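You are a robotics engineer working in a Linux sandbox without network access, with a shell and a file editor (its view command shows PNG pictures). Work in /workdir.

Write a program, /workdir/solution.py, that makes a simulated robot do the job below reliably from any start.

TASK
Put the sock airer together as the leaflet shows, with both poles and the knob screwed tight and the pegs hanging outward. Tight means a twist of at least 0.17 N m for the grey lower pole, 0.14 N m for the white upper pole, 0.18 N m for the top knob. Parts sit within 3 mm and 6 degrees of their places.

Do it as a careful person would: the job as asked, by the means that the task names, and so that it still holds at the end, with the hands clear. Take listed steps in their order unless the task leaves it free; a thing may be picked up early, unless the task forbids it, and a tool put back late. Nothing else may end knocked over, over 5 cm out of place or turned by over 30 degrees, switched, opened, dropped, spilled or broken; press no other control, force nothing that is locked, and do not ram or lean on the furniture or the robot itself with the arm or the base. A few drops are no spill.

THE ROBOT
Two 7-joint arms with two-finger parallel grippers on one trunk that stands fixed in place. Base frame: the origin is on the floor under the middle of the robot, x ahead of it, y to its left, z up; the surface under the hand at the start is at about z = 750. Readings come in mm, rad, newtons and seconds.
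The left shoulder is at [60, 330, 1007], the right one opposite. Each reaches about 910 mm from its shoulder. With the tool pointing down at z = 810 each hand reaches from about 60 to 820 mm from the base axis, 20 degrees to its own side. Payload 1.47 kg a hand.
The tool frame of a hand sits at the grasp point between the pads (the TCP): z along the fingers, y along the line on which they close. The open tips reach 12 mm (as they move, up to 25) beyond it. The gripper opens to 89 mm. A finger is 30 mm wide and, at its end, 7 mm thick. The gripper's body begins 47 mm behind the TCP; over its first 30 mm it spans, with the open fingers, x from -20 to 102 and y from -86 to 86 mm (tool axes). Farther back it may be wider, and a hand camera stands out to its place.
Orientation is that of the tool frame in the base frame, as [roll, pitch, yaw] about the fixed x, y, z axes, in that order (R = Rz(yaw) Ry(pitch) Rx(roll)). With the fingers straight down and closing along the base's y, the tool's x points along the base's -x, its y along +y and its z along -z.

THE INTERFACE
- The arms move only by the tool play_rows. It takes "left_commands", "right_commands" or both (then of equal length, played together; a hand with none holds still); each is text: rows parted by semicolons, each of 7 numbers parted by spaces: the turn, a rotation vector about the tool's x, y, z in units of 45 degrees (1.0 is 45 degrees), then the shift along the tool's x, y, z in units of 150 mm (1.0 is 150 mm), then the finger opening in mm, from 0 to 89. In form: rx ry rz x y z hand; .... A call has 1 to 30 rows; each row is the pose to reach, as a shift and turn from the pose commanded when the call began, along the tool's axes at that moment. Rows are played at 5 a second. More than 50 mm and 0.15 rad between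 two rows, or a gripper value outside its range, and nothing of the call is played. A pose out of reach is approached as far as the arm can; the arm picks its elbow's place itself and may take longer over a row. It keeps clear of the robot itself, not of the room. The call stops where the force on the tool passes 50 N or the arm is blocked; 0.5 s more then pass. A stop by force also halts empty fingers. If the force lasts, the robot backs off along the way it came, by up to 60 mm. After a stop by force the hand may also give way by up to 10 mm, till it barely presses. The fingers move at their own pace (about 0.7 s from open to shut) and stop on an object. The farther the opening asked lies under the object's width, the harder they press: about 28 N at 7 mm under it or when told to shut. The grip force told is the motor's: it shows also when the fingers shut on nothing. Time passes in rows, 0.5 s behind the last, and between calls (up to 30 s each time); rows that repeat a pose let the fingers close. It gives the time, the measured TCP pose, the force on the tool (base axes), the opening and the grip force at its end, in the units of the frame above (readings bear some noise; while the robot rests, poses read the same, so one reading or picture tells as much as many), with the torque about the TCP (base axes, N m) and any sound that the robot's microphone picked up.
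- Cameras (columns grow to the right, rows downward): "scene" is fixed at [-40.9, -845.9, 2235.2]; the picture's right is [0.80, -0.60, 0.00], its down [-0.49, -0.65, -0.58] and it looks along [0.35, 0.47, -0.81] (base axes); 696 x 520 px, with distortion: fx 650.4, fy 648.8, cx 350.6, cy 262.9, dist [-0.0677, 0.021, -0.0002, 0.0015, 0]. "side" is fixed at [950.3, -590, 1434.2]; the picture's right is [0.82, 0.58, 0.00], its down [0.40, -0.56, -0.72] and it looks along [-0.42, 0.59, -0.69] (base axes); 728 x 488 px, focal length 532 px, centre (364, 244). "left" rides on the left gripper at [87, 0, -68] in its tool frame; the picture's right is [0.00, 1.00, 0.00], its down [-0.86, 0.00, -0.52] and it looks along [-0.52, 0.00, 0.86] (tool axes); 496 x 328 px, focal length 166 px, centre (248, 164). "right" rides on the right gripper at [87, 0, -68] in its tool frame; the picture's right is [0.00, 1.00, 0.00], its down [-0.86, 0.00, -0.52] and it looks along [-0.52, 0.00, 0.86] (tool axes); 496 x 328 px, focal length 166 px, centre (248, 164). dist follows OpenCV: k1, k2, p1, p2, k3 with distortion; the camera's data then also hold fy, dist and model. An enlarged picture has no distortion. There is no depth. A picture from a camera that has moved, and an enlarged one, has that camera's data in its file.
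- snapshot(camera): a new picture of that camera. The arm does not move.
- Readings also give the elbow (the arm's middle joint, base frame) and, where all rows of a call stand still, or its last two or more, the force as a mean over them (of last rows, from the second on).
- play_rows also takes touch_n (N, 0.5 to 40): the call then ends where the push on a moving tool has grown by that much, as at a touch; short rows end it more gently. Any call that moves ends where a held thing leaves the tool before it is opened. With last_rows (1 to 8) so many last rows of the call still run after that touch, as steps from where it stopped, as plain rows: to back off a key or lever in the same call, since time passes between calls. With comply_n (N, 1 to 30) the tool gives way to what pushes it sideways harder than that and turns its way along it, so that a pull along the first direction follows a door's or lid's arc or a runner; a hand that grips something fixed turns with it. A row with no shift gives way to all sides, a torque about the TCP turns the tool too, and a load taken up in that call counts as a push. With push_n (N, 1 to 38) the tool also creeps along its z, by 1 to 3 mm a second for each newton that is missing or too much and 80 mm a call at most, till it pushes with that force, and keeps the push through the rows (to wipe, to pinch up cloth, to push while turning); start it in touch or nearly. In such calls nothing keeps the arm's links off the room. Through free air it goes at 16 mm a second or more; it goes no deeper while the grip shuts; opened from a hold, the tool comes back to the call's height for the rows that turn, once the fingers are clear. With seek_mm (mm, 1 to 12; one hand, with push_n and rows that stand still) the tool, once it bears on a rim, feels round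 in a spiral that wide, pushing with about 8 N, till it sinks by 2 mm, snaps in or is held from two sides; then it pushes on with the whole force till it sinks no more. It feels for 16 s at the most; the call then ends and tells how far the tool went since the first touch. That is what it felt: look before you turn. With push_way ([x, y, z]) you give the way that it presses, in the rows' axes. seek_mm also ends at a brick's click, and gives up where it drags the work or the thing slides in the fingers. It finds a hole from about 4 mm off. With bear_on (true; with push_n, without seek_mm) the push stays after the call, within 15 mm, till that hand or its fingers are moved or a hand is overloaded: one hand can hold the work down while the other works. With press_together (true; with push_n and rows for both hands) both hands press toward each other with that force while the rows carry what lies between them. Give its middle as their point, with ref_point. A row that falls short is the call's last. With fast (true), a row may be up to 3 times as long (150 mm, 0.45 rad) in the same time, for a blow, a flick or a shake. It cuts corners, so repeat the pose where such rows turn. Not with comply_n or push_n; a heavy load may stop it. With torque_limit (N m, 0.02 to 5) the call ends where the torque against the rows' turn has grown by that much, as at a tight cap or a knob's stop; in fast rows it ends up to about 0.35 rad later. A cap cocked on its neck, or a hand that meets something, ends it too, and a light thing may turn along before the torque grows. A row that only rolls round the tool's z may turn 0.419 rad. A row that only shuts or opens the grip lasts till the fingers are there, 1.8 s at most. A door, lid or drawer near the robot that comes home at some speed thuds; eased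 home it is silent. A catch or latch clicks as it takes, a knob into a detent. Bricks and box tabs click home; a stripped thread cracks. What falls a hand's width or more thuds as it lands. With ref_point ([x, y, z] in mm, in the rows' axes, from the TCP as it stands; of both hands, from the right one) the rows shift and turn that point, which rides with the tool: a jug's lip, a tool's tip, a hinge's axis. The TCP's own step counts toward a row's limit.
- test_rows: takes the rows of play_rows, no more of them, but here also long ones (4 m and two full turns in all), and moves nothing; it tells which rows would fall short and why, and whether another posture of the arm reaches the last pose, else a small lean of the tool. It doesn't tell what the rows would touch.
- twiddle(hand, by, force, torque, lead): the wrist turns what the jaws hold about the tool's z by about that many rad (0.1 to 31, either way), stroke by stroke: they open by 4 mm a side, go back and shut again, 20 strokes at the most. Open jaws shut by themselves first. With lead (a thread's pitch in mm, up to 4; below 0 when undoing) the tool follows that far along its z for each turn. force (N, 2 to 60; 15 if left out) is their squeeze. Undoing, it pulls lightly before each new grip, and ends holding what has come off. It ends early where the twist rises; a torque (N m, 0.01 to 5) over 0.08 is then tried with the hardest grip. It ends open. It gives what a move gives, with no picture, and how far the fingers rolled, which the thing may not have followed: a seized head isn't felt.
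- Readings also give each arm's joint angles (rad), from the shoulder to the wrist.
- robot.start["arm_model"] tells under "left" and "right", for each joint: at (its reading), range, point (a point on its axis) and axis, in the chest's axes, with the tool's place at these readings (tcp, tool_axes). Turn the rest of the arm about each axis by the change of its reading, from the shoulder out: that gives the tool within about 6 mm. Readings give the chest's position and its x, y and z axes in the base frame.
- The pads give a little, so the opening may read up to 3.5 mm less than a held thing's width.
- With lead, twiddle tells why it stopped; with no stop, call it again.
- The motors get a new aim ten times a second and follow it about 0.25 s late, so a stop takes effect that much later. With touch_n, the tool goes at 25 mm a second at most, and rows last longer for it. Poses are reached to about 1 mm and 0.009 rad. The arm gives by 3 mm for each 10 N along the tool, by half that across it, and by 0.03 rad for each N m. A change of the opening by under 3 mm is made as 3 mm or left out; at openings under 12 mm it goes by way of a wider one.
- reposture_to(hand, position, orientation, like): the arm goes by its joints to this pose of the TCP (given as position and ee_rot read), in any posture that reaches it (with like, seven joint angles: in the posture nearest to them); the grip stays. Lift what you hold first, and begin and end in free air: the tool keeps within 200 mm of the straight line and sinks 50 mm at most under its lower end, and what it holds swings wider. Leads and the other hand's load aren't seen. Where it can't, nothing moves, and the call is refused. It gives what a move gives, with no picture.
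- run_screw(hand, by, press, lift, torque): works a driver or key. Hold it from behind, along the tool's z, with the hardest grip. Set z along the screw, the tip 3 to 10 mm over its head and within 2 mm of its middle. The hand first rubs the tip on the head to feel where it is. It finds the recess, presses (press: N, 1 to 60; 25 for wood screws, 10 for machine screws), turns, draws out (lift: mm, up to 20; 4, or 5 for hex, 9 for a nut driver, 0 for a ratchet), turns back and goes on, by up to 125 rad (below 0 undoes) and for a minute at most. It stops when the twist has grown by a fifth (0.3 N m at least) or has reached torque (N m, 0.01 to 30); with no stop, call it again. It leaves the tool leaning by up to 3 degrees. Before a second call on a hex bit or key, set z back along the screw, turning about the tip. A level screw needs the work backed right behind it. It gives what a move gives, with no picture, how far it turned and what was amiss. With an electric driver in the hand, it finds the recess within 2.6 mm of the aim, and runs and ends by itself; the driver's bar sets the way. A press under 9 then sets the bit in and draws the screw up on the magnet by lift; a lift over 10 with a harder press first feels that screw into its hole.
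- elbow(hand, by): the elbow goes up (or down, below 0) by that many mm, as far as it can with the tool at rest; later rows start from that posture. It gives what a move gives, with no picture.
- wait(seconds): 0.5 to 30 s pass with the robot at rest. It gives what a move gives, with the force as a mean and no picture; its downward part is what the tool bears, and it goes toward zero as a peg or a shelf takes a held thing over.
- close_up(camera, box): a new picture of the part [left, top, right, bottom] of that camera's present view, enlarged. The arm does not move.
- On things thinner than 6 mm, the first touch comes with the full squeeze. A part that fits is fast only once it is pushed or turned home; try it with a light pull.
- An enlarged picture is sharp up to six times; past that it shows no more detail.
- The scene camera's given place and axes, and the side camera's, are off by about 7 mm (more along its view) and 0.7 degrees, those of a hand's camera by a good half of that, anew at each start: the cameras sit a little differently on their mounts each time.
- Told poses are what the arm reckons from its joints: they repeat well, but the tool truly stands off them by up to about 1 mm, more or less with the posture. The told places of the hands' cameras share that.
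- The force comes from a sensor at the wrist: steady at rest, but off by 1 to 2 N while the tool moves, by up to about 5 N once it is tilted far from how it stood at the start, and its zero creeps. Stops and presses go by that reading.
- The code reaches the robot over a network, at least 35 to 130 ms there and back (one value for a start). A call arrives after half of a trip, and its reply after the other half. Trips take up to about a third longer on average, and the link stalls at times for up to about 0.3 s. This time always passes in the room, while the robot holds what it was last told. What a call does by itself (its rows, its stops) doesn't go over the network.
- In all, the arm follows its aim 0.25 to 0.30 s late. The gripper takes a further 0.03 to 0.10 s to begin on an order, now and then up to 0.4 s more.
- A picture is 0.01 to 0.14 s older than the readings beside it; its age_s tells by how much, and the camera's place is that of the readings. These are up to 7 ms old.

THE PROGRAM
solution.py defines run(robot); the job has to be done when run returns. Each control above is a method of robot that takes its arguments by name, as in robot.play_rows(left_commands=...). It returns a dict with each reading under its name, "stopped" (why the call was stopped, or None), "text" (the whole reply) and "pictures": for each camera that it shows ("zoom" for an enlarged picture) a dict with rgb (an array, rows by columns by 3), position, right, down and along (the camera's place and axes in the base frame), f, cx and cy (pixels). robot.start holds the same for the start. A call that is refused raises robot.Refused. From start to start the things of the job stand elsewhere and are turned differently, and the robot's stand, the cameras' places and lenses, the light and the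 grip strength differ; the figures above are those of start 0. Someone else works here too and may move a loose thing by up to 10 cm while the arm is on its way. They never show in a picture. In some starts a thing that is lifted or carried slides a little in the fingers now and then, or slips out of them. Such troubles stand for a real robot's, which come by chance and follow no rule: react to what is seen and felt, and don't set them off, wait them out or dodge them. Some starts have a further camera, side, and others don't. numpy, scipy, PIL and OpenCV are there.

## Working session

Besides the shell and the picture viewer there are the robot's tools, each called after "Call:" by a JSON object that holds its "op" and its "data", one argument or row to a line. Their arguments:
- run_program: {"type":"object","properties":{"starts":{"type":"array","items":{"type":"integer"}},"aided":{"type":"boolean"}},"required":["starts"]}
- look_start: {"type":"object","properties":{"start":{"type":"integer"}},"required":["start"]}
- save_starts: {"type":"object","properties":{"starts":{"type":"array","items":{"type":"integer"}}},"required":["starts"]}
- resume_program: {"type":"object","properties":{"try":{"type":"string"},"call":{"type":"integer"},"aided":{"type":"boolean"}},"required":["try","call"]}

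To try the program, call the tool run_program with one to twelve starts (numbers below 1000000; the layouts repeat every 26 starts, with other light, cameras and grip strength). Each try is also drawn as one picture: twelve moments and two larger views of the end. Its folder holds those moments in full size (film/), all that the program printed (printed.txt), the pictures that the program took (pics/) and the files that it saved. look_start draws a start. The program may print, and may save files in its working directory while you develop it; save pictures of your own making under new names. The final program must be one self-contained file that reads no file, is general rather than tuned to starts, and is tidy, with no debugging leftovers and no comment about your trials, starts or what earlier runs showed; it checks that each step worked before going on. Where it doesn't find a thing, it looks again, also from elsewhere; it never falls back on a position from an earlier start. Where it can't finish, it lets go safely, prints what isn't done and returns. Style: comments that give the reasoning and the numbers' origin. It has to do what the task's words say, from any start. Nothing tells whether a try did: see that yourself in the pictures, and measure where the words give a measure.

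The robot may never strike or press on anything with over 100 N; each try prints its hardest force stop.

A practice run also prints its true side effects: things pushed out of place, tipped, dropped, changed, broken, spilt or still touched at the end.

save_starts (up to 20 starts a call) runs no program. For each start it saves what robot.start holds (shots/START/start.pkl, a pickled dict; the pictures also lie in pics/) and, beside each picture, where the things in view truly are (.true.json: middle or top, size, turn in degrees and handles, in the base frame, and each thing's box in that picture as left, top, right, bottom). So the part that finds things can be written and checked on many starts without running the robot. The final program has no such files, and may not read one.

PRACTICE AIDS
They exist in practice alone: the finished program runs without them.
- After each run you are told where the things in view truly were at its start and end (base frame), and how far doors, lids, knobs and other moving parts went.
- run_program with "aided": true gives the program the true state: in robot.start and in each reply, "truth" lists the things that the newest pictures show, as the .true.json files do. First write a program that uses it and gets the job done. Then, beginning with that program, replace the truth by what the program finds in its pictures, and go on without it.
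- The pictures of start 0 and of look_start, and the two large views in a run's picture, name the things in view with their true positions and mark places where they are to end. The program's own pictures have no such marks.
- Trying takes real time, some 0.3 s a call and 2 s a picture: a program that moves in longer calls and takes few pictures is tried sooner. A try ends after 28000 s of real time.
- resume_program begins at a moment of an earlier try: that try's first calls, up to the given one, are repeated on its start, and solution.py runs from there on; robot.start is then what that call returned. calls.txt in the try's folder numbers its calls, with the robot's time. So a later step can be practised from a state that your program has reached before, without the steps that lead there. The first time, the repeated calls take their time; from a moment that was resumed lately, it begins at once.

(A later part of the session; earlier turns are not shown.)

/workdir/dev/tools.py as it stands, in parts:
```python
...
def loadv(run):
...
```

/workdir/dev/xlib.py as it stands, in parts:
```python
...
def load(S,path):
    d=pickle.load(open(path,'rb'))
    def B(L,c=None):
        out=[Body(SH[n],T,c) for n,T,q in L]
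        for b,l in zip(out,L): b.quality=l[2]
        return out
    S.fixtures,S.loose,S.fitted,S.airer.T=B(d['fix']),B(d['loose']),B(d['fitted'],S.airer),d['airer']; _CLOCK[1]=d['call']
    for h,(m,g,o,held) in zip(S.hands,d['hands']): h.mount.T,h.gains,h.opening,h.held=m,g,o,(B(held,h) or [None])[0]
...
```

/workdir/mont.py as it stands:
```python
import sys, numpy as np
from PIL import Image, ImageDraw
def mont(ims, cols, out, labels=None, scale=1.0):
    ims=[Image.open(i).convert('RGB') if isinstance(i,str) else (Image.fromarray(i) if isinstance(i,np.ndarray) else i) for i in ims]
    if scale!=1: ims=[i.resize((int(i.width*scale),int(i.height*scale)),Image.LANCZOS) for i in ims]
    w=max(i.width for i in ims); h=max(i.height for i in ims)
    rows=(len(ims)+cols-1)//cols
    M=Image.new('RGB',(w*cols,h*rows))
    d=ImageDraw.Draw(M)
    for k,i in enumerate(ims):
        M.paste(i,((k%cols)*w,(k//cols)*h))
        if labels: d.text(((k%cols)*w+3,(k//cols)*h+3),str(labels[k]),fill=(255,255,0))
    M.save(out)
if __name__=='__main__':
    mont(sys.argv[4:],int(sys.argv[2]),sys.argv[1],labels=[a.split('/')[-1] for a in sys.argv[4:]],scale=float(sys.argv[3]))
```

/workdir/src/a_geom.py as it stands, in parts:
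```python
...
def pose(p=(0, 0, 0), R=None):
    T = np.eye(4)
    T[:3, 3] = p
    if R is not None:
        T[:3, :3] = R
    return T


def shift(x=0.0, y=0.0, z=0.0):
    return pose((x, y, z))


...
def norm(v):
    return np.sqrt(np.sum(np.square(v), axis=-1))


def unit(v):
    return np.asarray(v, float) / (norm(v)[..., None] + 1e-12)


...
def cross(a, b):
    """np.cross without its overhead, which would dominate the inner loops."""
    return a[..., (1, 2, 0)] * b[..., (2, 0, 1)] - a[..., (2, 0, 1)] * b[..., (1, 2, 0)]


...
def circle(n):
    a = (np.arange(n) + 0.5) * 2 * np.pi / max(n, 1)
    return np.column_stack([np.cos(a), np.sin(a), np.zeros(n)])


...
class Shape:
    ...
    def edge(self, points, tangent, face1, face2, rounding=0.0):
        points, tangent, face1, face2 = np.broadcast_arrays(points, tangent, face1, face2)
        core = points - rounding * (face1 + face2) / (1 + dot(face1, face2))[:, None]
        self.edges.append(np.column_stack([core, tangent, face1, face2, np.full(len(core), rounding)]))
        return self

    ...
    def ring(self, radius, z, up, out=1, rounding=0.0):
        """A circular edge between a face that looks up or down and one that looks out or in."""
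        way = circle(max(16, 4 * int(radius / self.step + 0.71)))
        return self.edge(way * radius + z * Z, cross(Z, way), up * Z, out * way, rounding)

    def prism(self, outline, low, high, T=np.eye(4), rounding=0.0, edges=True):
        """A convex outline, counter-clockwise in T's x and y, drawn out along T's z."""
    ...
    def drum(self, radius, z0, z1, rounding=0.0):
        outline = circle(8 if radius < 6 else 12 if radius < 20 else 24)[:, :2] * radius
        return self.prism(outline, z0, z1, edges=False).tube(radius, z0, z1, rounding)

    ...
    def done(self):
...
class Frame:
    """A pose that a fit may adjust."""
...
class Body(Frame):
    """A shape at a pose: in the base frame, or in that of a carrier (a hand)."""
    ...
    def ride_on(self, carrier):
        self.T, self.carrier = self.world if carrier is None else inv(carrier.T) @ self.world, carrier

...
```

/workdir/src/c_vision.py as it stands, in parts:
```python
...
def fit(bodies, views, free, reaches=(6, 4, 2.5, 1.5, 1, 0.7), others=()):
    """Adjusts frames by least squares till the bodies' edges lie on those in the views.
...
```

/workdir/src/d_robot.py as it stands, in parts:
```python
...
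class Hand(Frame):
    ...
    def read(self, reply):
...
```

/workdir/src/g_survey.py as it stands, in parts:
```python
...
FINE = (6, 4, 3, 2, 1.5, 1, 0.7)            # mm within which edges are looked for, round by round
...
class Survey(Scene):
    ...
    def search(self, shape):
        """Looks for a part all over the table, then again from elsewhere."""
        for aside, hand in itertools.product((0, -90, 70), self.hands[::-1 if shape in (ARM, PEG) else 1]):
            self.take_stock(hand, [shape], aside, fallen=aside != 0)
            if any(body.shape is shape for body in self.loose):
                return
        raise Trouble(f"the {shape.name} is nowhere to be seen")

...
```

```bash
cd /workdir && grep -v '   \. ' /tmp/mock_0/log.txt | sed -n '/SAVED hub/,$p' | cut -c1-200 | head -20; grep -n 'found <hub' /tmp/mock_0/log.txt | head -3; cat src/c_vision.py | sed -n 1,220p
```

```text
[217 327 33 p65] === SAVED hub1
[217 327 33 p65] PICK left <hub [524.3 328.8 758.6] tilt1.0 yaw1.5 q0.71> w 80 cost 0 True T([524.15 329.22 784.15] [179.    2.4   0.5]) 89
[221 332 33 p66] hover 0.45 [ 0.69  0.17 -0.03]
[221 332 33 p66] LOST <hub [524.9 329.  758.6] tilt0.9 yaw3.4 q0.45>
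[221 332 33 p66] TROUBLE the hub is not where it was
[228 341 35 p69] found <hub [524.5 329.  758.6] tilt1.0 yaw1.5 q0.67>
[228 341 35 p69] PICK left <hub [524.5 329.  758.6] tilt1.0 yaw1.5 q0.67> w 80 cost 0 True T([524.31 329.42 784.15] [179.1   2.3   0.7]) 89
[232 345 35 p70] hover 0.42 [ 0.47 -0.11 -0.03]
[232 345 35 p70] LOST <hub [524.9 328.9 758.6] tilt0.9 yaw3.2 q0.42>
[232 345 35 p70] TROUBLE the hub is not where it was
[239 354 37 p73] found <hub [524.5 329.  758.6] tilt1.0 yaw1.5 q0.67>
[239 354 37 p73] PICK left <hub [524.5 329.  758.6] tilt1.0 yaw1.5 q0.67> w 80 cost 0 True T([524.35 329.35 784.12] [179.1   2.4   0.6]) 89
[243 358 37 p74] hover 0.44 [ 0.48 -0.04 -0.03]
[243 358 37 p74] LOST <hub [524.9 328.9 758.6] tilt0.9 yaw3.3 q0.44>
[243 358 37 p74] TROUBLE the hub is not where it was
[250 367 39 p77] found <hub [524.5 329.  758.6] tilt1.0 yaw1.5 q0.67>
[250 367 39 p77] PICK left <hub [524.5 329.  758.6] tilt1.0 yaw1.5 q0.67> w 80 cost 0 True T([524.33 329.38 784.16] [179.1   2.4   0.6]) 89
[254 372 39 p78] hover 0.45 [ 0.49 -0.02 -0.03]
[254 372 39 p78] LOST <hub [524.9 329.  758.6] tilt0.9 yaw3.4 q0.45>
[254 372 39 p78] TROUBLE the hub is not where it was
44:[67 82 9 p27] found <hub [524.3 328.8 758.6] tilt1.0 yaw1.5 q0.71>
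224:[228 341 35 p69] found <hub [524.5 329.  758.6] tilt1.0 yaw1.5 q0.67>
236:[239 354 37 p73] found <hub [524.5 329.  758.6] tilt1.0 yaw1.5 q0.67>
# ----------------------------------------------------------------------------------------
# Measuring: the shapes' edges are fitted to the edges in pictures.
# ----------------------------------------------------------------------------------------
STATION_SLACK = (7e-4, 0.4)     # rad and mm by which a hand stands off its told pose


def tint_of(rgb, tint):
    """How much white-balanced colours are like a part of that tint, and unlike what it lies on."""
    r, g, b = (rgb[..., i] + 4.0 for i in range(3))
    if tint == "orange":        # gloss pales a peg to the saturation of wood, but it stays redder
        return ramp(1 - g / r - np.clip(0.5 - 0.46 * b / r, 0.16, 0.33), -0.02, 0.015) * ramp(r, 20, 30)
    if tint == "teal":
        return ramp(1 - r / g, 0.22, 0.40) * ramp(g / b, 0.75, 0.88) * ramp(g, 14, 24)
    if tint == "blue":
        return ramp(1 - r / b, 0.28, 0.42) * ramp(b / g, 1.15, 1.30) * ramp(b, 20, 32)
    if tint == "warm":
        return ramp(1 - b / r, 0.22, 0.34) * ramp(1 - g / r, 0.1, 0.17) * ramp(r, 20, 30)
    if tint == "wood":
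        return ramp(1 - b / r, 0.15, 0.35)
    return 0.8 * (np.log(b) if tint == "white" else -np.log(r))


class View:
    """A picture, with the pose of the hand (station) and of the camera on that hand (mount)."""

    def __init__(self, picture, station, mount, gains=1.0, own=()):
        self.rgb, self.gains = picture["rgb"], np.float32(gains)
        self.f, self.centre = picture["f"], np.array([picture["cx"], picture["cy"]]) - 0.5
        self.size = np.array(self.rgb.shape[1::-1])
        self.station, self.mount, self.own = station, mount, list(own)
        self.smooth = cv2.GaussianBlur(self.rgb.astype(np.float32), (0, 0), 0.9) * self.gains
        self.tint = functools.cache(lambda tint: tint_of(self.smooth, tint).astype(np.float32))
        self.clear = functools.cache(lambda others: 1 - self.cover([*self.own, *others], 1))

    @property
    def camera(self):
        return self.station.T @ self.mount.T

    @property
    def eye(self):
        return self.camera[:3, 3]

    def project(self, points):
        c = apply(inv(self.camera), points)
        return self.centre + self.f * c[..., :2] / np.maximum(c[..., 2:], 1.0)

    def inside(self, pixels, border=2):
        return ((pixels > border) & (pixels < self.size - 1 - border)).all(-1)

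    def ray(self, pixels):
        xy = (np.asarray(pixels, float) - self.centre) / self.f
        return unit(np.concatenate([xy, np.ones_like(xy[..., :1])], -1)) @ self.camera[:3, :3].T

    def on_level(self, pixels, z):
        way = self.ray(pixels)
        return self.eye + way * (z - self.eye[2]) / np.minimum(way[..., 2:], -1e-3)

    def cover(self, bodies, grow=0):
        """A mask of the pixels that the bodies take up."""
        mask = np.zeros(self.rgb.shape[:2], np.uint8)
        for body in bodies:
            for corners, _, _ in body.shape.blocks:
                points = apply(body.world, corners)
                if apply(inv(self.camera), points)[:, 2].min() > 5:
                    cv2.fillConvexPoly(mask, cv2.convexHull(np.int32(self.project(points) * 4)), 1, shift=2)
        return cv2.dilate(mask, np.ones((2 * grow + 1,) * 2, np.uint8)).astype(np.float32)

    def mask(self, tint, others):
        """Where a part of that tint shows. Off the boards, a warm patch is a peg unless it is wide: the floor."""
        if tint != "orange":
            return self.tint(tint)
        wood = self.cover([body for body in others if body.shape.tint == "wood"], 2 + int(self.f / 200))
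        n = int(22 * self.f / max(self.eye[2] - TABLE_Z, 150))
        floor = cv2.dilate(cv2.erode(self.tint("warm") * (1 - wood) * (1 - self.tint(tint)), np.ones((n, n))),
                           np.ones((2 * n, 2 * n)))
        return np.maximum(self.tint(tint), self.tint("warm") * (1 - wood) * (floor < 0.3))

    def hidden(self, points, others=()):
        eye, hidden = self.eye, np.zeros(len(points), bool)
        for body in [*self.own, *others]:
            hidden |= body.hides(eye, points)
        return hidden

    def behind(self, points, others):
        """As hidden, for very many points: by way of a coarse picture of distances."""
        grid = np.stack(np.meshgrid(*(np.arange(0, n, 4) for n in self.size)), -1)
        eye, ends = self.eye, self.eye + 2000 * self.ray(grid.reshape(-1, 2))
        depth = 2000 * np.min([body.entry(eye, ends) for body in [*self.own, *others]], 0).reshape(grid.shape[:2])
        return norm(points - eye) > sample(depth, self.project(points) / 4) + 3


def sample(image, pixels):
    flat = np.resize(pixels.astype(np.float32), (pixels.size // 512 + 1, 256, 2))
    values = cv2.remap(image, flat, None, cv2.INTER_LINEAR, borderMode=cv2.BORDER_REPLICATE)
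    return values.reshape(-1, *image.shape[2:])[:pixels.size // 2].reshape(pixels.shape[:-1] + image.shape[2:])


def lattice(low, high, step):
    return np.stack(np.meshgrid(*(np.arange(a, b + 1e-6, step) for a, b in zip(low, high)), indexing="ij"), -1)


def best_views(views, points):
    """Of each station's views, the sharpest that shows most of the points."""
    best = {}
    for view in sorted(views, key=lambda v: (min(0.8, v.inside(v.project(points)).mean()), v.f)):
        if view.inside(view.project(points.mean(0))):
            best[view.station] = view
    return list(best.values())


def find_edges(body, view, reach, others):
    """Looks for each visible edge point of body within reach (mm) across its expected place.

    Gives the points, the pixels that a mm's shift of each moves it across its edge, how many
    pixels off the edge was found, a weight (0: none found), and whether it is on the silhouette.
    """
    W, C = body.world, view.camera
    places, tangents, outs, outer, shown = body.shape.outline(apply(inv(W), C[:3, 3]))
    points = apply(W, places)
    pixels = view.project(points)
    shown &= view.inside(pixels, 4)
    shown[shown] = ~view.hidden(points[shown], [o for o in others if o is not body])
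    points, pixels, outer = points[shown], pixels[shown], outer[shown]
    if not len(points):
        return None
    along = unit(view.project(points + 0.1 * tangents[shown] @ W[:3, :3].T) - pixels)
    across = along[:, ::-1] * (1, -1)
    across *= np.sign(dot(across, view.project(points + 0.1 * outs[shown] @ W[:3, :3].T) - pixels))[:, None]
    c = apply(inv(C), points)
    scale = view.f / c[:, 2]
    lever = np.column_stack([across, -dot(across, c[:, :2]) / c[:, 2]]) * scale[:, None] @ C[:3, :3].T

    span = max(2.0, reach * np.median(scale))
    steps = np.arange(-int(span) - 4, int(span) + 5)
    strip = pixels[:, None] + across[:, None] * steps[:, None]
    colours = sum(sample(view.smooth, strip + along[:, None] * k) for k in (-1.5, 0, 1.5)) / 3
    change = norm(colours[:, 3:-1] - colours[:, 1:-3])
    contrast = change / (colours[:, 2:-2].mean(-1) + 25)
    tint = tint_of(colours, body.shape.tint)
    fall = np.clip(tint[:, :-4] - tint[:, 4:], 0, 0.6) * outer[:, None]
    peak = (change[:, 1:-1] >= change[:, :-2]) & (change[:, 1:-1] > change[:, 2:]) & (contrast[:, 1:-1] > 0.03)
    strength = (np.minimum(contrast, 0.2) * (1 + 10 * fall))[:, 1:-1] * peak
    best = np.argmax(strength * np.exp(-np.square(steps[3:-3] / span)), 1)
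    rows = np.arange(len(best))
    before, top, after = (change[rows, best + k] for k in range(3))
    off = steps[3:-3][best] + np.clip(0.5 * (before - after) / (before - 2 * top + after - 1e-6), -0.5, 0.5)
    weight = ramp(strength[rows, best], 0.02, 0.12) * np.where(outer, 1.0, 0.4)
    body.shown, body.across = shown, across  #DEV
    return points, lever, off, weight, outer


def fit(bodies, views, free, reaches=(6, 4, 2.5, 1.5, 1, 0.7), others=()):
    """Adjusts frames by least squares till the bodies' edges lie on those in the views.

    free maps each frame to how far off it may be: (rad, mm), or six values for its own axes.
    Each body's quality becomes the share of its visible edges that were found in their place;
    that share of them all is given back. Stations may disagree by 2 mm, so unless some of them
    are free, all are let drift in the last rounds.
    """
    stations = {view.station: view.station.T for view in views}
    adrift = stations if len(stations) > 1 and not stations.keys() & free else {}
    free = free | dict.fromkeys(adrift, STATION_SLACK)
    slots = {frame: slice(6 * i, 6 * i + 6) for i, frame in enumerate(free)}
    began = {frame: inv(frame.T) for frame in free}
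    prior = np.concatenate([np.repeat(s, 6 // len(s)) for s in free.values()] + [[]]) ** -2.0
    for reach in (*reaches, None):
        drift = np.concatenate([np.r_[turn_of(began[f] @ f.T), (began[f] @ f.T)[:3, 3]] for f in free] + [[]])
        A, b = np.diag(prior), -prior * drift
        for body in bodies:
            hits, seen = 0.0, 0.0
            for view in views:
                found = find_edges(body, view, reach or 0.7, {*bodies, *others})
                if found is None:
                    continue
                points, lever, off, weight, outer = found
                per_mm = norm(lever)
                hits += np.sum(np.where(outer, 1, 0.4) * (weight > 0.05) * (np.abs(off) < 0.8 + 0.3 * per_mm))
                seen += np.sum(np.where(outer, 1, 0.4))
                if reach is None:
                    continue
                # Neighbouring points share their errors, so each counts as good to 0.4 mm only.
                weight = weight / (1 + np.square(off / (0.3 + 0.3 * reach * per_mm))) ** 2
                weight /= np.square(0.4 * per_mm) + 0.5
                J = np.zeros((len(off), len(b)))
                for frame, W, sign in ((body, body.world, 1), (view.station, view.station.T, -1),
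                                       (view.mount, view.camera, -1),
                                       (body.carrier, body.carrier and body.carrier.T, 1)):
                    if frame in slots and (reach < 2 or frame not in adrift):
                        R = W[:3, :3]
                        J[:, slots[frame]] += sign * np.hstack([cross(points - W[:3, 3], lever) @ R, lever @ R])
                A += J.T @ (J * weight[:, None])
                b += J.T @ (weight * off)
            body.quality, body.seen = hits / (seen + 5), seen
        if reach is not None and free:
            step = np.linalg.solve(A, b)
            for frame, slot in slots.items():
                frame.T = frame.T @ pose(step[slot][3:]) @ turn(step[slot][:3])
    for station, told in adrift.items():
        station.T = told
    return sum(body.quality * body.seen for body in bodies) / (sum(body.seen for body in bodies) + 1e-6)


def sweep(shape, lies, views, low, high, others=(), step=3.0, most=5):
    """Likely poses of a shape: slides it, in each of the lies, over the area from low to high (x, y),
    and ranks the places by how much the tint falls across its silhouette."""
    grid = np.stack(np.meshgrid(*[np.arange(-8, 9) * step] * 2, [0.0]), -1).reshape(-1, 1, 3)
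    places, found = [np.arange(a + 8 * step, b + 8 * step, 17 * step) for a, b in zip(low, high)], []
    for x, y in itertools.product(*places):
        near = grid + (x, y, TABLE_Z + 15)
        if shape.tint in ("teal", "blue") and max(sample(v.tint(shape.tint), v.project(near)).max() for v in views) < 0.5:
            continue
        for lie in lies:
            T, total, count = shift(x, y) @ lie, 0.0, 0.0
            for view in views:
                points, _, outs, outer, shown = shape.outline(apply(inv(T), view.eye))
                some = np.flatnonzero(outer & shown)
                some = some[np.linspace(0, len(some) - 1, 36).astype(int)]
                inner, beyond = (view.project(grid + apply(T, points[some] + k * step * outs[some])) for k in (-1, 1))
                tint, clear = view.tint(shape.tint), view.clear(tuple(others))
                valid = sample(clear, beyond) * sample(clear, inner) * view.inside(beyond)
```

```bash
cd /workdir && python - <<'E'
import pickle,numpy as np
for k,T in pickle.load(open('dev/layouts/0.pkl','rb')):
    if k=='hub': print(T.round(2), np.degrees(np.arctan2(T[1,0],T[0,0])))
E
cat sv; sed -n 1,122p src/b_shapes.py; grep -h -A1 'PICK left <hub' runs/012_start*/log.txt | grep -v '   \. ' | cut -c1-150 | head -5; for d in runs/012_start*; do grep -v '   \. ' $d/log.txt | grep -A1 'PICK left <hub' | grep hover | head -1; done; grep -n -B3 -A22 'def pick' dev/v012/h_handle.py | sed -n 25,60p
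```

```text
[[ 1.0000e+00 -2.0000e-02 -1.0000e-02  5.2471e+02]
 [ 2.0000e-02  1.0000e+00  2.0000e-02  3.2892e+02]
 [ 1.0000e-02 -2.0000e-02  1.0000e+00  7.5646e+02]
 [ 0.0000e+00  0.0000e+00  0.0000e+00  1.0000e+00]] 1.311931663076672
#!/usr/bin/env python
# sv RUN n[:m] ... : views n drawn with the state as of view m (default n+1); n- = raw
exec(open('/workdir/dev/tools.py').read())
V=loadv(sys.argv[1]); ims=[]
for a in sys.argv[2:]:
    raw=a.endswith('-'); n,*m=map(int,a.rstrip('-').split(':')); v=V[n](); B=[] if raw else [b for b in V[min(len(V)-1,m[0] if m else n+1)]().state if b.shape.tint]
    ims.append(draw(v,B,[v.other],gamma=.7))
mont.mont(ims,min(3,len(ims)) if len(ims)!=4 else 2,'/workdir/pics/a.png',sys.argv[2:])
# ----------------------------------------------------------------------------------------
# The things. Their sizes were measured on enlarged pictures; a part's z is up as it is fitted.
# ----------------------------------------------------------------------------------------
TABLE_Z = 750.0
TABLE_CORNER = np.array([-200, -240])           # its front right one, from the rack
BOARD_THICK = 8.0
ACROSS = pose(R=np.column_stack([Y, Z, X]))     # for outlines drawn in y and z
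SIXTHS = [turn(Z * k * 60 * DEG) for k in range(6)]


def with_stud(shape, z0, z1):
    """An M8 stud with a chamfered end."""
    shape.prism(circle(8)[:, :2] * 4.1, z0, z1 - 1, edges=False).ring(2.95, z1, 1)
    shape.tubes.append((4.09, z0 + 1, z1 - 2))
    return shape.done()


def make_foot():
    s = Shape("foot", "dark", 3).prism(circle(24)[:, :2] * 74, 0, 13.5, edges=False)
    s.prism(circle(12)[:, :2] * 55, 13, 16, edges=False)
    return with_stud(s.ring(74.85, 0, -1, 1, 2.9).ring(74.85, 13.6, 1, 1, 1.8), 16, 34)


def make_dish():
    s = Shape("dish", "blue", 3).prism(circle(24)[:, :2] * 56, 0, 3, edges=False)
    for k in range(18):
        s.prism([(54, 0), (55.5, 0), (59.8, 18), (58, 18)], -10, 10, turn(Z * k * 20 * DEG) @ ACROSS, edges=False)
    return s.ring(56.3, 0, -1).ring(61.1, 18, 1).ring(58, 18, 1, -1).ring(4.4, 4, 1, -1).done()


def make_hub():
    s = Shape("hub", "teal").prism(circle(24)[:, :2] * 40, 0, 28, edges=False).ring(40, 0, -1).ring(4.4, 28, 1, -1)
    s.tubes.append((40, 0, 16))
    a = np.linspace(9, 51, 12) * DEG
    for T in SIXTHS:
        out, side, way = T[:3, 0], T[:3, 1], apply(T, np.column_stack([np.cos(a), np.sin(a), 0 * a]))
        s.edge(way * 40 + 28 * Z, cross(Z, way), Z, way).line(*apply(T, [(12.1, -4, 28), (12.1, 4, 28)]), Z, out)
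        for k in (-1, 1):
            s.line(*apply(T, [(13, 4.3 * k, 28), (39, 4.3 * k, 28)]), Z, -k * side)
    return s.done()


def make_arm():
    """x runs outward from the hook's middle; z is 0 on the bar's underside."""
    s = Shape("arm", "white").box(-2.9, 103.9, -4, 4, 0, 9.8, rounding=0.6)
    return s.box(-2.9, 3, -4, 4, -18, 0, rounding=0.6).box(95.1, 100.9, -2.9, 2.9, 9.8, 24.8, rounding=0.6).join()


def make_peg():
    """The origin is in the square socket's lower mouth; the clip is on the +x side."""
    s = Shape("peg", "orange", 1.5).box(-6.5, 6.5, -6.5, 6.5, 0, 15.9, rounding=0.6)
    s.box(6.5, 13, -3.8, 3.8, 5.5, 11.9, rounding=0.6)
    jaw = [(2.7, -41.3), (4.2, -39.3), (4.95, -15)]
    s.prism(jaw + [(-y, z) for y, z in jaw[::-1]], 12, 21.9, ACROSS, 0.4)
    for k in (1, -1):
        s.prism([(0.3 * k, -15), (4.95 * k, -15), (8.4 * k, 17.85), (5.85 * k, 17.85)][::k], 12, 21.9, ACROSS, 0.4)
    s.join()
    for (z, up), (u, v) in itertools.product(((0, -Z), (15.9, Z)), ((X, Y), (Y, X), (-X, Y), (-Y, X))):
        s.line(3.55 * u - 3 * v + z * Z, 3.55 * u + 3 * v + z * Z, up, -u)
    return s.done()


def make_rack():
    """The origin is under the middle of the six arms, which lie 50 mm apart and point along -y."""
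    s = Shape("rack", "wood", 4).box(-160, 160, -184, 66, 0, 8).box(-145, 145, -125, -113, 8, 54.5)
    s.box(-145, 145, 28.5, 38.5, 8, 28).box(-145, 145, -29, -19, 8, 28)
    for x in range(-125, 126, 50):
        s.box(x - 3, x + 3, -122, -116, 54.5, 69, edges=False)
        for k in (-1, 1):
            s.box(x + 5 * k, x + 11 * k, 28.5, 38.5, 28, 34, edges=False)
    return s.join()


def tip_of(opening):
    """How far the fingertips reach beyond the TCP: they swing on 55 mm links, 12 mm open, 25 at most."""
    return np.sqrt(55.0 ** 2 - (opening / 2 - 9) ** 2) - 29.9


@functools.cache
def gripper(opening, whole=True):
    """The hand in the tool frame, or its fingers alone."""
    s, y, z = Shape("hand", "dark", 2.5), opening / 2, tip_of(opening)
    for k in (1, -1):
        s.box(-16, 16, k * y, k * (y + 6.5), z - 38, z, edges=False)
        s.box(-10, 10, k * (y + 6), k * (y + 13), z - 38, z - 7, edges=False)
        links = [(y + 2, z - 37), (13, -72), (46, -90), (y + 50 - opening ** 2 / 900, z - 61 - opening / 5.5),
                 (y + 19, z - 39)]
        s.prism([(k * a, b) for a, b in links][::k], -15, 15, ACROSS, edges=False)
    if not whole:
        return s.done()
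    sideways = pose(R=np.column_stack([X, Z, -Y]))
    s.prism([(24, -47), (-24, -47), (-39, -150), (39, -150)], -51, 51, sideways, edges=False)
    s.prism([(90, -50), (70, -62), (30, -115), (36, -130), (98, -90), (110, -72)], -16, 16, sideways, edges=False)
    return s.box(-60, -30, -19, 19, -140, -83, edges=False).done()


def fingertips(opening):
    """The straight parts of the fingertips' outline, as the hand's own camera sees them."""
    s, y, z = Shape("fingertips", "dark", 1.5), opening / 2 + 0.12, tip_of(opening)
    for k in (1, -1):
        s.box(-10, 10, k * (y + 1), k * (y + 3), z - 30, z - 8, edges=False)
        s.line((-11, k * y, z - 1.25), (11, k * y, z - 1.25), Z, -k * Y)
        s.line((-14.6, k * y, z - 30), (-14.6, k * y, z - 5), -X, -k * Y)
        s.line((16, k * (y + 5.94), z - 13), (16, k * (y + 5.94), z - 5), X, k * Y)
        s.edge([(14.9, k * (y + a), z - 1.15) for a in np.linspace(2.7, 5.1, 6)], Y, X, Z)
    return s.done()


FOOT, DISH, HUB, ARM, PEG, RACK = make_foot(), make_dish(), make_hub(), make_arm(), make_peg(), make_rack()
LOWER = with_stud(Shape("grey pole", "dark").drum(12.05, 0, 70, 0.7), 70, 83)
UPPER = with_stud(Shape("white pole", "white").drum(10.9, 0, 64, 0.7), 64, 122)
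DISC = Shape("lock disc", "white").drum(34, 0, 4).drum(14, 4, 16).join().ring(4.4, 16, 1, -1).done()
KNOB = Shape("knob", "teal").drum(15.3, 0, 20).ring(4.4, 0, -1, -1).done()
BOARD = Shape("board", "wood", 5).box(-160, 160, -125, 125, 0, BOARD_THICK).done()
LEAFLET = Shape("leaflet", "white", 6).box(2, 299, -210, 210, -1, 1, T=turn(-60 * DEG * Y)).done()     # A3, on a stand
# Room to keep out of: the trolley behind the board and the laundry behind the rack, from their middles.
TROLLEY = Shape("trolley", step=20).box(150, 600, 130, 520, 0, 800, edges=False).done()
UNSURVEYED = Shape("parts not yet found", step=20).box(330, 900, -600, 600, 0, 130, edges=False).done()
LAUNDRY = (Shape("laundry", step=20).box(230, 600, -700, -170, 0, 30, edges=False)
           .box(90, 600, -700, -270, 0, 30, edges=False).box(240, 600, -700, -290, 0, 110, edges=False).done())


[236 535 52 p67] PICK left <hub [525.5 329.7 758.3] tilt0.4 yaw15.8 q0.95> w 80 cost 0 True T([525.59 329.55 783.83] [-179.5    6.6    0.3]) 89 | true
--
[235 503 51 p67] PICK left <hub [470.8 335.8 758.1] tilt0.2 yaw-7.4 q0.94> w 80 cost 0 True T([470.76 335.82 783.65] [179.5 -11.6   0.1]) 89 | true [-
--
[255 573 45 p71] PICK left <hub [545.7 259.7 758.2] tilt0.3 yaw4.5 q0.96> w 80 cost 0 True T([545.62 259.8  783.73] [178.2 -24.2   0.4]) 89 | true [-0
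[240 540 52 p68] hover 0.97 [ 0.26 -1.02  0.35] -0.30
[241 512 51 p68] hover 0.94 [-0.36 -0.04 -0.42] -0.01
[260 580 45 p72] hover 0.96 [-1.44  0.06 -1.54] -0.01
[230 517 43 p68] hover 0.96 [-0.18  0.34 -0.53] 0.15
[220 506 41 p64] hover 0.95 [-0.12  0.02 -0.4 ] 0.15
[258 560 49 p76] hover 0.97 [ 0.29 -0.04 -0.3 ] 0.12
[250 538 51 p73] hover 0.95 [-0.06  0.32 -0.55] 0.03
[247 525 51 p72] hover 0.93 [-0.14 -0.11 -0.53] 0.08
[225 488 41 p68] hover 0.96 [ 0.31  0.1  -0.41] 0.86
[239 531 51 p70] hover 0.97 [-1.02 -1.57 -1.19] -0.22
[253 531 53 p70] hover 0.97 [-0.38 -0.66 -0.53] -0.20
[233 505 52 p66] hover 0.94 [ 0.36 -0.13 -0.37] -0.14grep: dev/v012/h_handle.py: No such file or directory
```

```bash
cd /workdir && grep -n -A22 'def loadv' dev/tools.py; cat dev/surv.py | head -30; ls dev/v012; grep -h -A14 'def pick(' dev/v012/*.py dev/v012/*/*.py 2>/dev/null | head -16
```

```text
81:def loadv(run):
82-    out=[]; st={}; M={}
83-    with open((run if run[0]=='/' else f'/workdir/runs/{run}')+'/views.pkl','rb') as f:
84-        while True:
85-            try: d=pickle.load(f)
86-            except Exception: break
87-            def mk(d=d):
88-                s=st.setdefault((d['sid'],d['station'][:3,3].round(-1).tobytes()),Frame(d['station'])); v=View({**d['pic'],'rgb':cv2.imdecode(d['jpg'],1)},s,M.setdefault((d['side'],d['mount'].tobytes()),Frame(d['mount'])),d['gains'],[Body(gripper(round(d['w']),False),np.eye(4),s)])
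89-                v.state=[Body(SHAPES[n],T) for n,T,q in d['state'] if n in SHAPES]; v.other=Body(gripper(round(d['other'][1])),d['other'][0]); v.d=d; return v
90-            out.append(mk)
91-    return out
"""offline survey on the saved views of a run: surv.py RUN starts..."""
exec(open('/workdir/dev/tools.py').read())
import re
if os.environ.get('SS'): STATION_SLACK=eval(os.environ['SS'])
def note(*a): pass
for s in sys.argv[2:]:
    run=f'{sys.argv[1]}_start{s}'; V=loadv(run); L=open(f'/workdir/runs/{run}/log.txt').read().split('=== SAVED survey')[0].split('\n')
    P=lambda l:int(re.search(r' p(\d+)\]',l)[1])
    p0=P([l for l in L if 'calibrated' in l][0]); F=[l for l in L if '] found' in l]; p1,p2=P(F[0]),P(F[-1])
    tr=json.load(open(f'/workdir/shots/{int(s)%26+52}/pics/000_scene.true.json')); tr=tr if isinstance(tr,list) else tr['things']
    st=pickle.load(open(f'/workdir/runs/{run}/state_survey.pkl','rb'))
    S=Survey.__new__(Survey); S.fixtures=[Body(SHAPES[n],T) for n,T,q in st['fix']]; S.board,S.rack=S.fixtures[1:3]; S.airer=Frame(st['airer']); S.fitted=[Body(FOOT,np.eye(4),S.airer)]; S.loose=[]; S.hands=[]; S.left,S.right='l','r'; S.last_seen={}
    def ov(hand,aside=0):
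        vs=[V[i]() for i in (range(p0,p1) if hand=='l' else range(p1,p2))]
        for v in vs: v.own.append(v.other)
        return vs
    S.overviews=ov; t=time.time()
    S.take_stock('l',[DISH,HUB,DISC,KNOB,LOWER,UPPER]); S.take_stock('r',[ARM,PEG]); o=[]
    for sh in (DISH,HUB,DISC,KNOB,LOWER,UPPER,ARM,PEG):
        B=[b for b in S.loose if b.shape is sh]; T=[t for t in tr if sh.name in t['name']]
        E=np.array([min((t['centre']-b.middle for t in T),key=norm) if T else (0,0,758-b.lowest) for b in B]).reshape(-1,3)
        o.append(f"{sh.name[:4]}{len(B) if len(B)!=1 else ''} "+('%.2f %.1f/%.1f'%(min(b.quality for b in B),norm(E[:,:2]).max(),E[np.abs(E[:,2]).argmax(),2]) if B else ''))
    print(s,'%.0fs'%(time.time()-t),' | '.join(o),flush=True)
    if os.environ.get('V'):
        sh=SHAPES[os.environ['V']]; vs=ov('r' if sh in (ARM,PEG) else 'l'); print('rack',S.rack.T[:3,3],heading(S.rack.T)/DEG,S.rack.quality)
        for b in S.loose:
            if b.shape is sh:
                T=[t for t in tr if sh.name in t['name']]; nv=best_views(vs,b.corners)
                print(b.T[:3,3],'%.2f'%b.quality,min((t['centre']-b.middle for t in T),key=norm,default=0),round(heading(b.T)/DEG,1),[(vs.index(v),round(float(fit([b],[v],{},(),S.things)),2)) for v in nv])
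        mont.mont([draw(v,S.loose+[S.rack],gamma=.8) for v in vs],3,'/workdir/pics/a.png',[str(i) for i in range(len(vs))])
solution.py
src
    def pick(self, hand, body, grasp, T, opening, q):
        note("PICK", hand.side, body, "w", grasp.width, "cost", grasp.cost, grasp.final, T, opening)  #DEV
        self.reach(hand, T @ shift(z=-HOVER), opening, q)
        # It may have been moved meanwhile. Its height is known, so one picture tells where it is.
        ground = Frame(pose(body.middle))
        body.ride_on(ground)
        relative = inv(ground.T) @ T
        quality = fit([body], [hand.look(body.middle, body.shape.radius + 5)], {ground: (0.005, 0.005, *FLAT[2:])},
                      FINE, self.things)
        body.ride_on(None)
        moved = (ground.T @ relative - T)[:3, 3]
        note("hover", quality, moved, heading(ground.T) / DEG)  #DEV
        try:
            if quality < DOUBTFUL or norm(moved) > 5:
                raise Trouble(f"the {body.shape.name} is not where it was")
--
```

```bash
cd /workdir && cat > /tmp/hov.py <<'E'
exec(open('/workdir/dev/tools.py').read())
import re,collections
R=collections.defaultdict(list)
for s in range(26,38):
    run=f'012_start{s}'; V=loadv(run); L=[l for l in open(f'runs/{run}/log.txt') if '   . ' not in l]
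    for a,b in zip(L,L[1:]):
        if '] hover' in b and 'PICK' in a:
            name=re.search(r'<(.*?) \[',a)[1]; p=np.array(re.search(r'<.*? \[(.*?)\]',a)[1].split(),float)
            v=V[int(re.search(r' p(\d+)\]',b)[1])-1](); v.own.append(v.other)
            B=min((x for x in v.state if x.shape.name==name),key=lambda x:norm(x.T[:3,3]-p)); T0=B.T; row=[float(b.split('hover')[1].split()[0])]
            d=min((B.lowest-750,B.lowest-758),key=abs)
            if name!='arm' and abs(d)<6: T0=shift(z=-d)@T0
            for z in (.1,.4):
                B.T=T0; g=Frame(pose(B.middle)); B.ride_on(g); fit([B],[v],{g:(.005,.005,.1,10,10,z)},FINE,[x for x in v.state if x.shape.tint]); B.ride_on(None); row.append(B.quality)
            R[name].append(row)
for k,r in R.items(): print(k,len(r),np.mean(r,0).round(2),np.min(r,0).round(2))
E
python /tmp/hov.py
```

```text
dish 13 [0.9  0.83 0.9 ] [0.79 0.61 0.8 ]
grey pole 12 [0.81 0.81 0.8 ] [0.65 0.69 0.62]
white pole 12 [0.92 0.91 0.92] [0.85 0.83 0.84]
hub 12 [0.96 0.91 0.95] [0.93 0.67 0.93]
arm 71 [0.92 0.92 0.92] [0.37 0.41 0.41]
lock disc 8 [0.84 0.82 0.83] [0.69 0.66 0.68]
knob 9 [0.72 0.72 0.74] [0.53 0.54 0.53]
peg 57 [0.84 0.84 0.85] [0.33 0.31 0.31]
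```

```bash
cd /workdir && for d in runs/012_start*; do grep -v '   \. ' $d/log.txt | grep -A1 'PICK.*<knob' | grep hover | sed "s|^|$d |"; done; cat dev/ed.py
```

```text
runs/012_start26 [523 960 78 p124] hover 0.53 [-0.23 -0.79  0.12] -0.02
runs/012_start26 [534 972 79 p128] hover 0.65 [ 0.12 -0.02  0.1 ] -0.02
runs/012_start27 [569 1003 129 p145] hover 0.82 [0.3  0.23 0.08] -0.35
runs/012_start29 [519 926 66 p126] hover 0.74 [0.7  0.21 0.11] -0.05
runs/012_start30 [545 1011 102 p130] hover 0.76 [ 0.54 -0.04  0.24] -0.04
runs/012_start32 [559 990 91 p139] hover 0.79 [0.91 0.31 0.24] -0.05
runs/012_start34 [525 946 102 p132] hover 0.77 [ 0.63 -0.09  0.15] -0.31
runs/012_start35 [540 997 121 p134] hover 0.65 [-1.17 -0.66  0.15] 0.25
runs/012_start37 [534 946 92 p126] hover 0.74 [ 0.87 -0.03  0.09] -0.09
def sub(f,a,b,n=1):
    f='/workdir/'+f if '/' in f else __import__('glob').glob(f'/workdir/src/{f}_*.py')[0]
    s=open(f).read(); assert a in s,(f,a); open(f,'w').write(s.replace(a,b,n))
def func(f,name,new):
    """replace the def/class `name` by new text"""
    import re,glob
    f=glob.glob(f'/workdir/src/{f}_*.py')[0]; s=open(f).read()
    m=re.search(r'^( *)(def|class) %s\b.*\n((\1 +.*\n)|\n(?=\n*\1 +\S))*'%name,s,re.M); assert m,name
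    open(f,'w').write(s[:m.start()]+new.lstrip('\n')+s[m.end():])
```

```bash
cd /workdir && ./sv 012_start26 123:123 123- 127:127
```

```text
(no output)
```

View /workdir/pics/a.png

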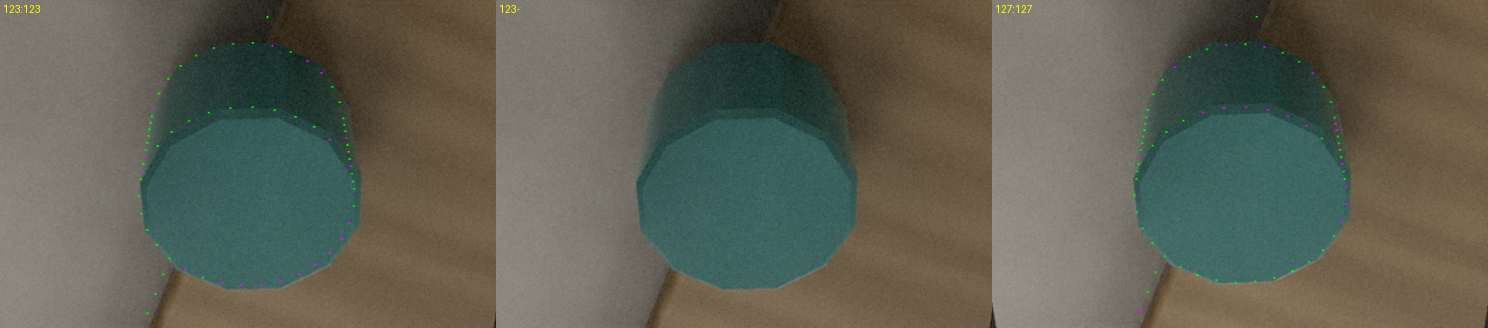

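```bash
cd /workdir && grep -n -A14 'def ring\|def drum' src/a_geom.py | head -44; grep -n -A34 'def outline' src/a_geom.py; cat > /tmp/hov2.py <<'E'
exec(open('/workdir/dev/tools.py').read())
import re
C=[]
for s in range(26,38):
    run=f'012_start{s}'; V=loadv(run); L=[l for l in open(f'runs/{run}/log.txt') if '   . ' not in l]
    for a,b in zip(L,L[1:]):
        if '] hover' in b and 'PICK' in a and '<knob' in a:
            v=V[int(re.search(r' p(\d+)\]',b)[1])-1](); v.own.append(v.other); C.append((v,[x for x in v.state if x.shape.name=='knob'][0].T))
for r,h,c in ((15.3,20,0),(15.3,20,.7),(15.5,20,.7),(15.7,20,.7),(15.7,20,1),(15.7,20,1.5),(15.7,20,2),(15.9,20,1.5)):
    K=Shape("knob","teal").drum(r,0,h,c).ring(4.4,0,-1,-1).done(); o=[]
    for v,T in C:
        B=Body(K,T); g=Frame(pose(B.middle)); B.ride_on(g); fit([B],[v],{g:(.005,.005,.1,10,10,.4)},FINE,[x for x in v.state if x.shape.tint and x.shape.name!='knob']); o.append(B.quality)
    print(r,h,c,np.round(o,2),np.mean(o).round(2))
E
python /tmp/hov2.py
```

```text
139:    def ring(self, radius, z, up, out=1, rounding=0.0):
140-        """A circular edge between a face that looks up or down and one that looks out or in."""
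141-        way = circle(max(16, 4 * int(radius / self.step + 0.71)))
142-        return self.edge(way * radius + z * Z, cross(Z, way), up * Z, out * way, rounding)
143-
144-    def prism(self, outline, low, high, T=np.eye(4), rounding=0.0, edges=True):
145-        """A convex outline, counter-clockwise in T's x and y, drawn out along T's z."""
146-        outline, up = np.asarray(outline, float), T[:3, 2]
147-        under, over = (apply(T, np.column_stack([outline, np.full(len(outline), z)])) for z in (low, high))
148-        sides = unit(cross(np.roll(under, -1, 0) - under, up))
149-        self.blocks.append((np.vstack([under, over]), np.vstack([sides, up, -up]),
150-                            np.r_[dot(sides, under), up @ over[0], -up @ under[0]]))
151-        for i in range(len(outline) if edges else 0):
152-            self.line(under[i - 1], under[i], sides[i - 1], -up, rounding)
153-            self.line(over[i - 1], over[i], sides[i - 1], up, rounding)
--
166:    def drum(self, radius, z0, z1, rounding=0.0):
167-        outline = circle(8 if radius < 6 else 12 if radius < 20 else 24)[:, :2] * radius
168-        return self.prism(outline, z0, z1, edges=False).tube(radius, z0, z1, rounding)
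169-
170-    def join(self):
171-        """Drops those of the edges so far that lie on or in another block, as they do not show."""
172-        e = self.done().table
173-        sharp = e[:, :3] + e[:, 12:] * (e[:, 6:9] + e[:, 9:12]) / (1 + dot(e[:, 6:9], e[:, 9:12]))[:, None]
174-        for a, b in ((e[:, 6:9], e[:, 9:12]), (e[:, 9:12], e[:, 6:9])):
175-            sharp[self.distance(sharp + 0.15 * a - 0.1 * b) <= 0] = np.nan
176-        self.edges = [e[~np.isnan(sharp[:, 0])]]
177-        return self.done()
178-
179-    def done(self):
180-        self.corners = np.vstack([b[0] for b in self.blocks])
220:    def outline(self, eye):
221-        """Edge points that show from eye: place, tangent, outward way, whether on the silhouette."""
222-        e = self.table
223-        core, tangent, face1, face2 = e[:, :3], e[:, 3:6], e[:, 6:9], e[:, 9:12]
224-        sight = unit(eye - core)
225-        front1, front2 = dot(face1, sight), dot(face2, sight)
226-        out = unit(cross(tangent, sight))
227-        out *= np.sign(dot(out, face1 + face2) + 1e-9)[:, None]
228-        contour = (front1 > 0) != (front2 > 0)
229-        # A crease next to a face seen nearly edge on cannot be told from the contour beside it.
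230-        shown = (contour | (np.minimum(front1, front2) > 0.2)) & (np.abs(dot(tangent, sight)) < 0.96)
231-        places = [core + e[:, 12:] * np.where(contour[:, None], out, unit(face1 + face2))]
232-        tangents, outs, contours, shows = [tangent], [out], [contour], [shown]
233-        far = max(norm(eye[:2]), 1e-6)
234-        for (radius, z0, z1), side in itertools.product(self.tubes, (-1, 1)):
235-            a = np.arctan2(eye[1], eye[0]) + side * np.arccos(min(1, radius / far))
236-            way, n = np.array([np.cos(a), np.sin(a), 0]), int((z1 - z0) / min(self.step, 2) + 0.71)
237-            places.append(way * radius + np.outer(z0 + (np.arange(n) + 0.5) * (z1 - z0) / max(n, 1), Z))
238-            tangents.append(np.tile(Z, (n, 1)))
239-            outs.append(np.tile(way, (n, 1)))
240-            contours.append(np.ones(n, bool))
241-            shows.append(np.full(n, far > radius and far > 0.2 * norm(eye)))
242-        places, tangents, outs, contours, shown = map(np.concatenate, (places, tangents, outs, contours, shows))
243-        beside = (places + 0.9 * outs * contours[:, None] + 1.5 * unit(eye - places))[shown]
244-        outer = contours.copy()
245-        outer[shown] &= ~self.crosses(eye, beside, until=9.0)
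246-        shown[shown] = ~self.crosses(eye, beside)
247-        return places, tangents, outs, outer, shown
248-
249-
250-class Frame:
251-    """A pose that a fit may adjust."""
252-
253-    def __init__(self, T):
254-        self.T = np.array(T, float)
15.3 20 0 [0.53 0.68 0.82 0.76 0.8  0.77 0.77 0.67 0.76] 0.73
15.3 20 0.7 [0.58 0.69 0.72 0.72 0.68 0.56 0.66 0.52 0.7 ] 0.65
15.5 20 0.7 [0.56 0.58 0.82 0.78 0.79 0.73 0.66 0.64 0.72] 0.7
15.7 20 0.7 [0.77 0.8  0.72 0.82 0.83 0.86 0.74 0.76 0.86] 0.8
15.7 20 1 [0.64 0.76 0.74 0.77 0.77 0.79 0.72 0.71 0.79] 0.74
15.7 20 1.5 [0.6  0.69 0.68 0.72 0.72 0.65 0.59 0.69 0.68] 0.67
15.7 20 2 [0.63 0.74 0.75 0.79 0.74 0.72 0.7  0.49 0.7 ] 0.7
15.9 20 1.5 [0.67 0.69 0.54 0.53 0.78 0.82 0.71 0.67 0.8 ] 0.69
```

```bash
cd /workdir && sed -n 122,138p src/a_geom.py; sed -n 158,166p src/a_geom.py; python - <<'E'
s=open('/tmp/hov2.py').read().split('for r,h,c in')[0]
exec(s)
for r,h,c,cb in ((15.65,20,1,0),(15.65,20,1,1),(15.65,20,.8,.8),(15.7,20,1,1),(15.65,20,1.2,1.2),(15.65,20.5,1,1),(15.65,20,.6,.6)):
    K=Shape("knob","teal").prism(circle(12)[:,:2]*15.5,0,20,edges=False); K.tubes.append((r,1,h-1)); way=circle(32)
    for z,up,cc in ((0,-1,cb),(h,1,c)):
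        if not cc: K.ring(r,z,up); continue
        K.edge(way*(r-cc)+z*Z,cross(Z,way),up*Z,unit(way+up*Z)).edge(way*r+(z-up*cc)*Z,cross(Z,way),unit(way+up*Z),way)
    K=K.ring(4.4,0,-1,-1).done(); o=[]
    for v,T in C:
        B=Body(K,T); g=Frame(pose(B.middle)); B.ride_on(g); fit([B],[v],{g:(.005,.005,.1,10,10,.4)},FINE,[x for x in v.state if x.shape.tint and x.shape.name!='knob']); o.append(B.quality)
    print(r,h,c,cb,np.round(o,2),np.mean(o).round(2))
E
```

```text
        self.name, self.tint, self.step = name, tint, step
        self.blocks = []    # (corners, face normals, face offsets)
        self.tubes = []     # (radius, z0, z1) of round sides, whose outline depends on the view
        self.edges = []     # rows of point, tangent, the two faces' normals, radius of rounding

    def edge(self, points, tangent, face1, face2, rounding=0.0):
        points, tangent, face1, face2 = np.broadcast_arrays(points, tangent, face1, face2)
        core = points - rounding * (face1 + face2) / (1 + dot(face1, face2))[:, None]
        self.edges.append(np.column_stack([core, tangent, face1, face2, np.full(len(core), rounding)]))
        return self

    def line(self, a, b, face1, face2, rounding=0.0):
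        a, b = np.asarray(a, float), np.asarray(b, float)
        length, n = norm(b - a), int(norm(b - a) / self.step + 0.71)
        along = rounding + (np.arange(n) + 0.5) / max(n, 1) * (length - 2 * rounding)
        return self.edge(a + along[:, None] * unit(b - a), unit(b - a), face1, face2, rounding)

    def box(self, x0, x1, y0, y1, z0, z1, **more):
        (x0, x1), (y0, y1) = sorted((x0, x1)), sorted((y0, y1))
        return self.prism([(x0, y0), (x1, y0), (x1, y1), (x0, y1)], z0, z1, **more)

    def tube(self, radius, z0, z1, rounding=0.0):
        self.tubes.append((radius, z0 + rounding, z1 - rounding))
        return self.ring(radius, z0, -1, 1, rounding).ring(radius, z1, 1, 1, rounding)

    def drum(self, radius, z0, z1, rounding=0.0):
15.65 20 1 0 [0.64 0.75 0.82 0.82 0.85 0.79 0.8  0.59 0.81] 0.76
15.65 20 1 1 [0.71 0.71 0.78 0.73 0.74 0.7  0.72 0.64 0.73] 0.72
15.65 20 0.8 0.8 [0.69 0.73 0.83 0.75 0.79 0.73 0.78 0.64 0.74] 0.74
15.7 20 1 1 [0.74 0.74 0.77 0.75 0.78 0.72 0.75 0.62 0.76] 0.74
15.65 20 1.2 1.2 [0.66 0.69 0.7  0.65 0.7  0.65 0.6  0.59 0.72] 0.66
15.65 20.5 1 1 [0.69 0.73 0.8  0.8  0.84 0.79 0.8  0.61 0.81] 0.76
15.65 20 0.6 0.6 [0.62 0.7  0.8  0.74 0.8  0.77 0.73 0.73 0.78] 0.74
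```

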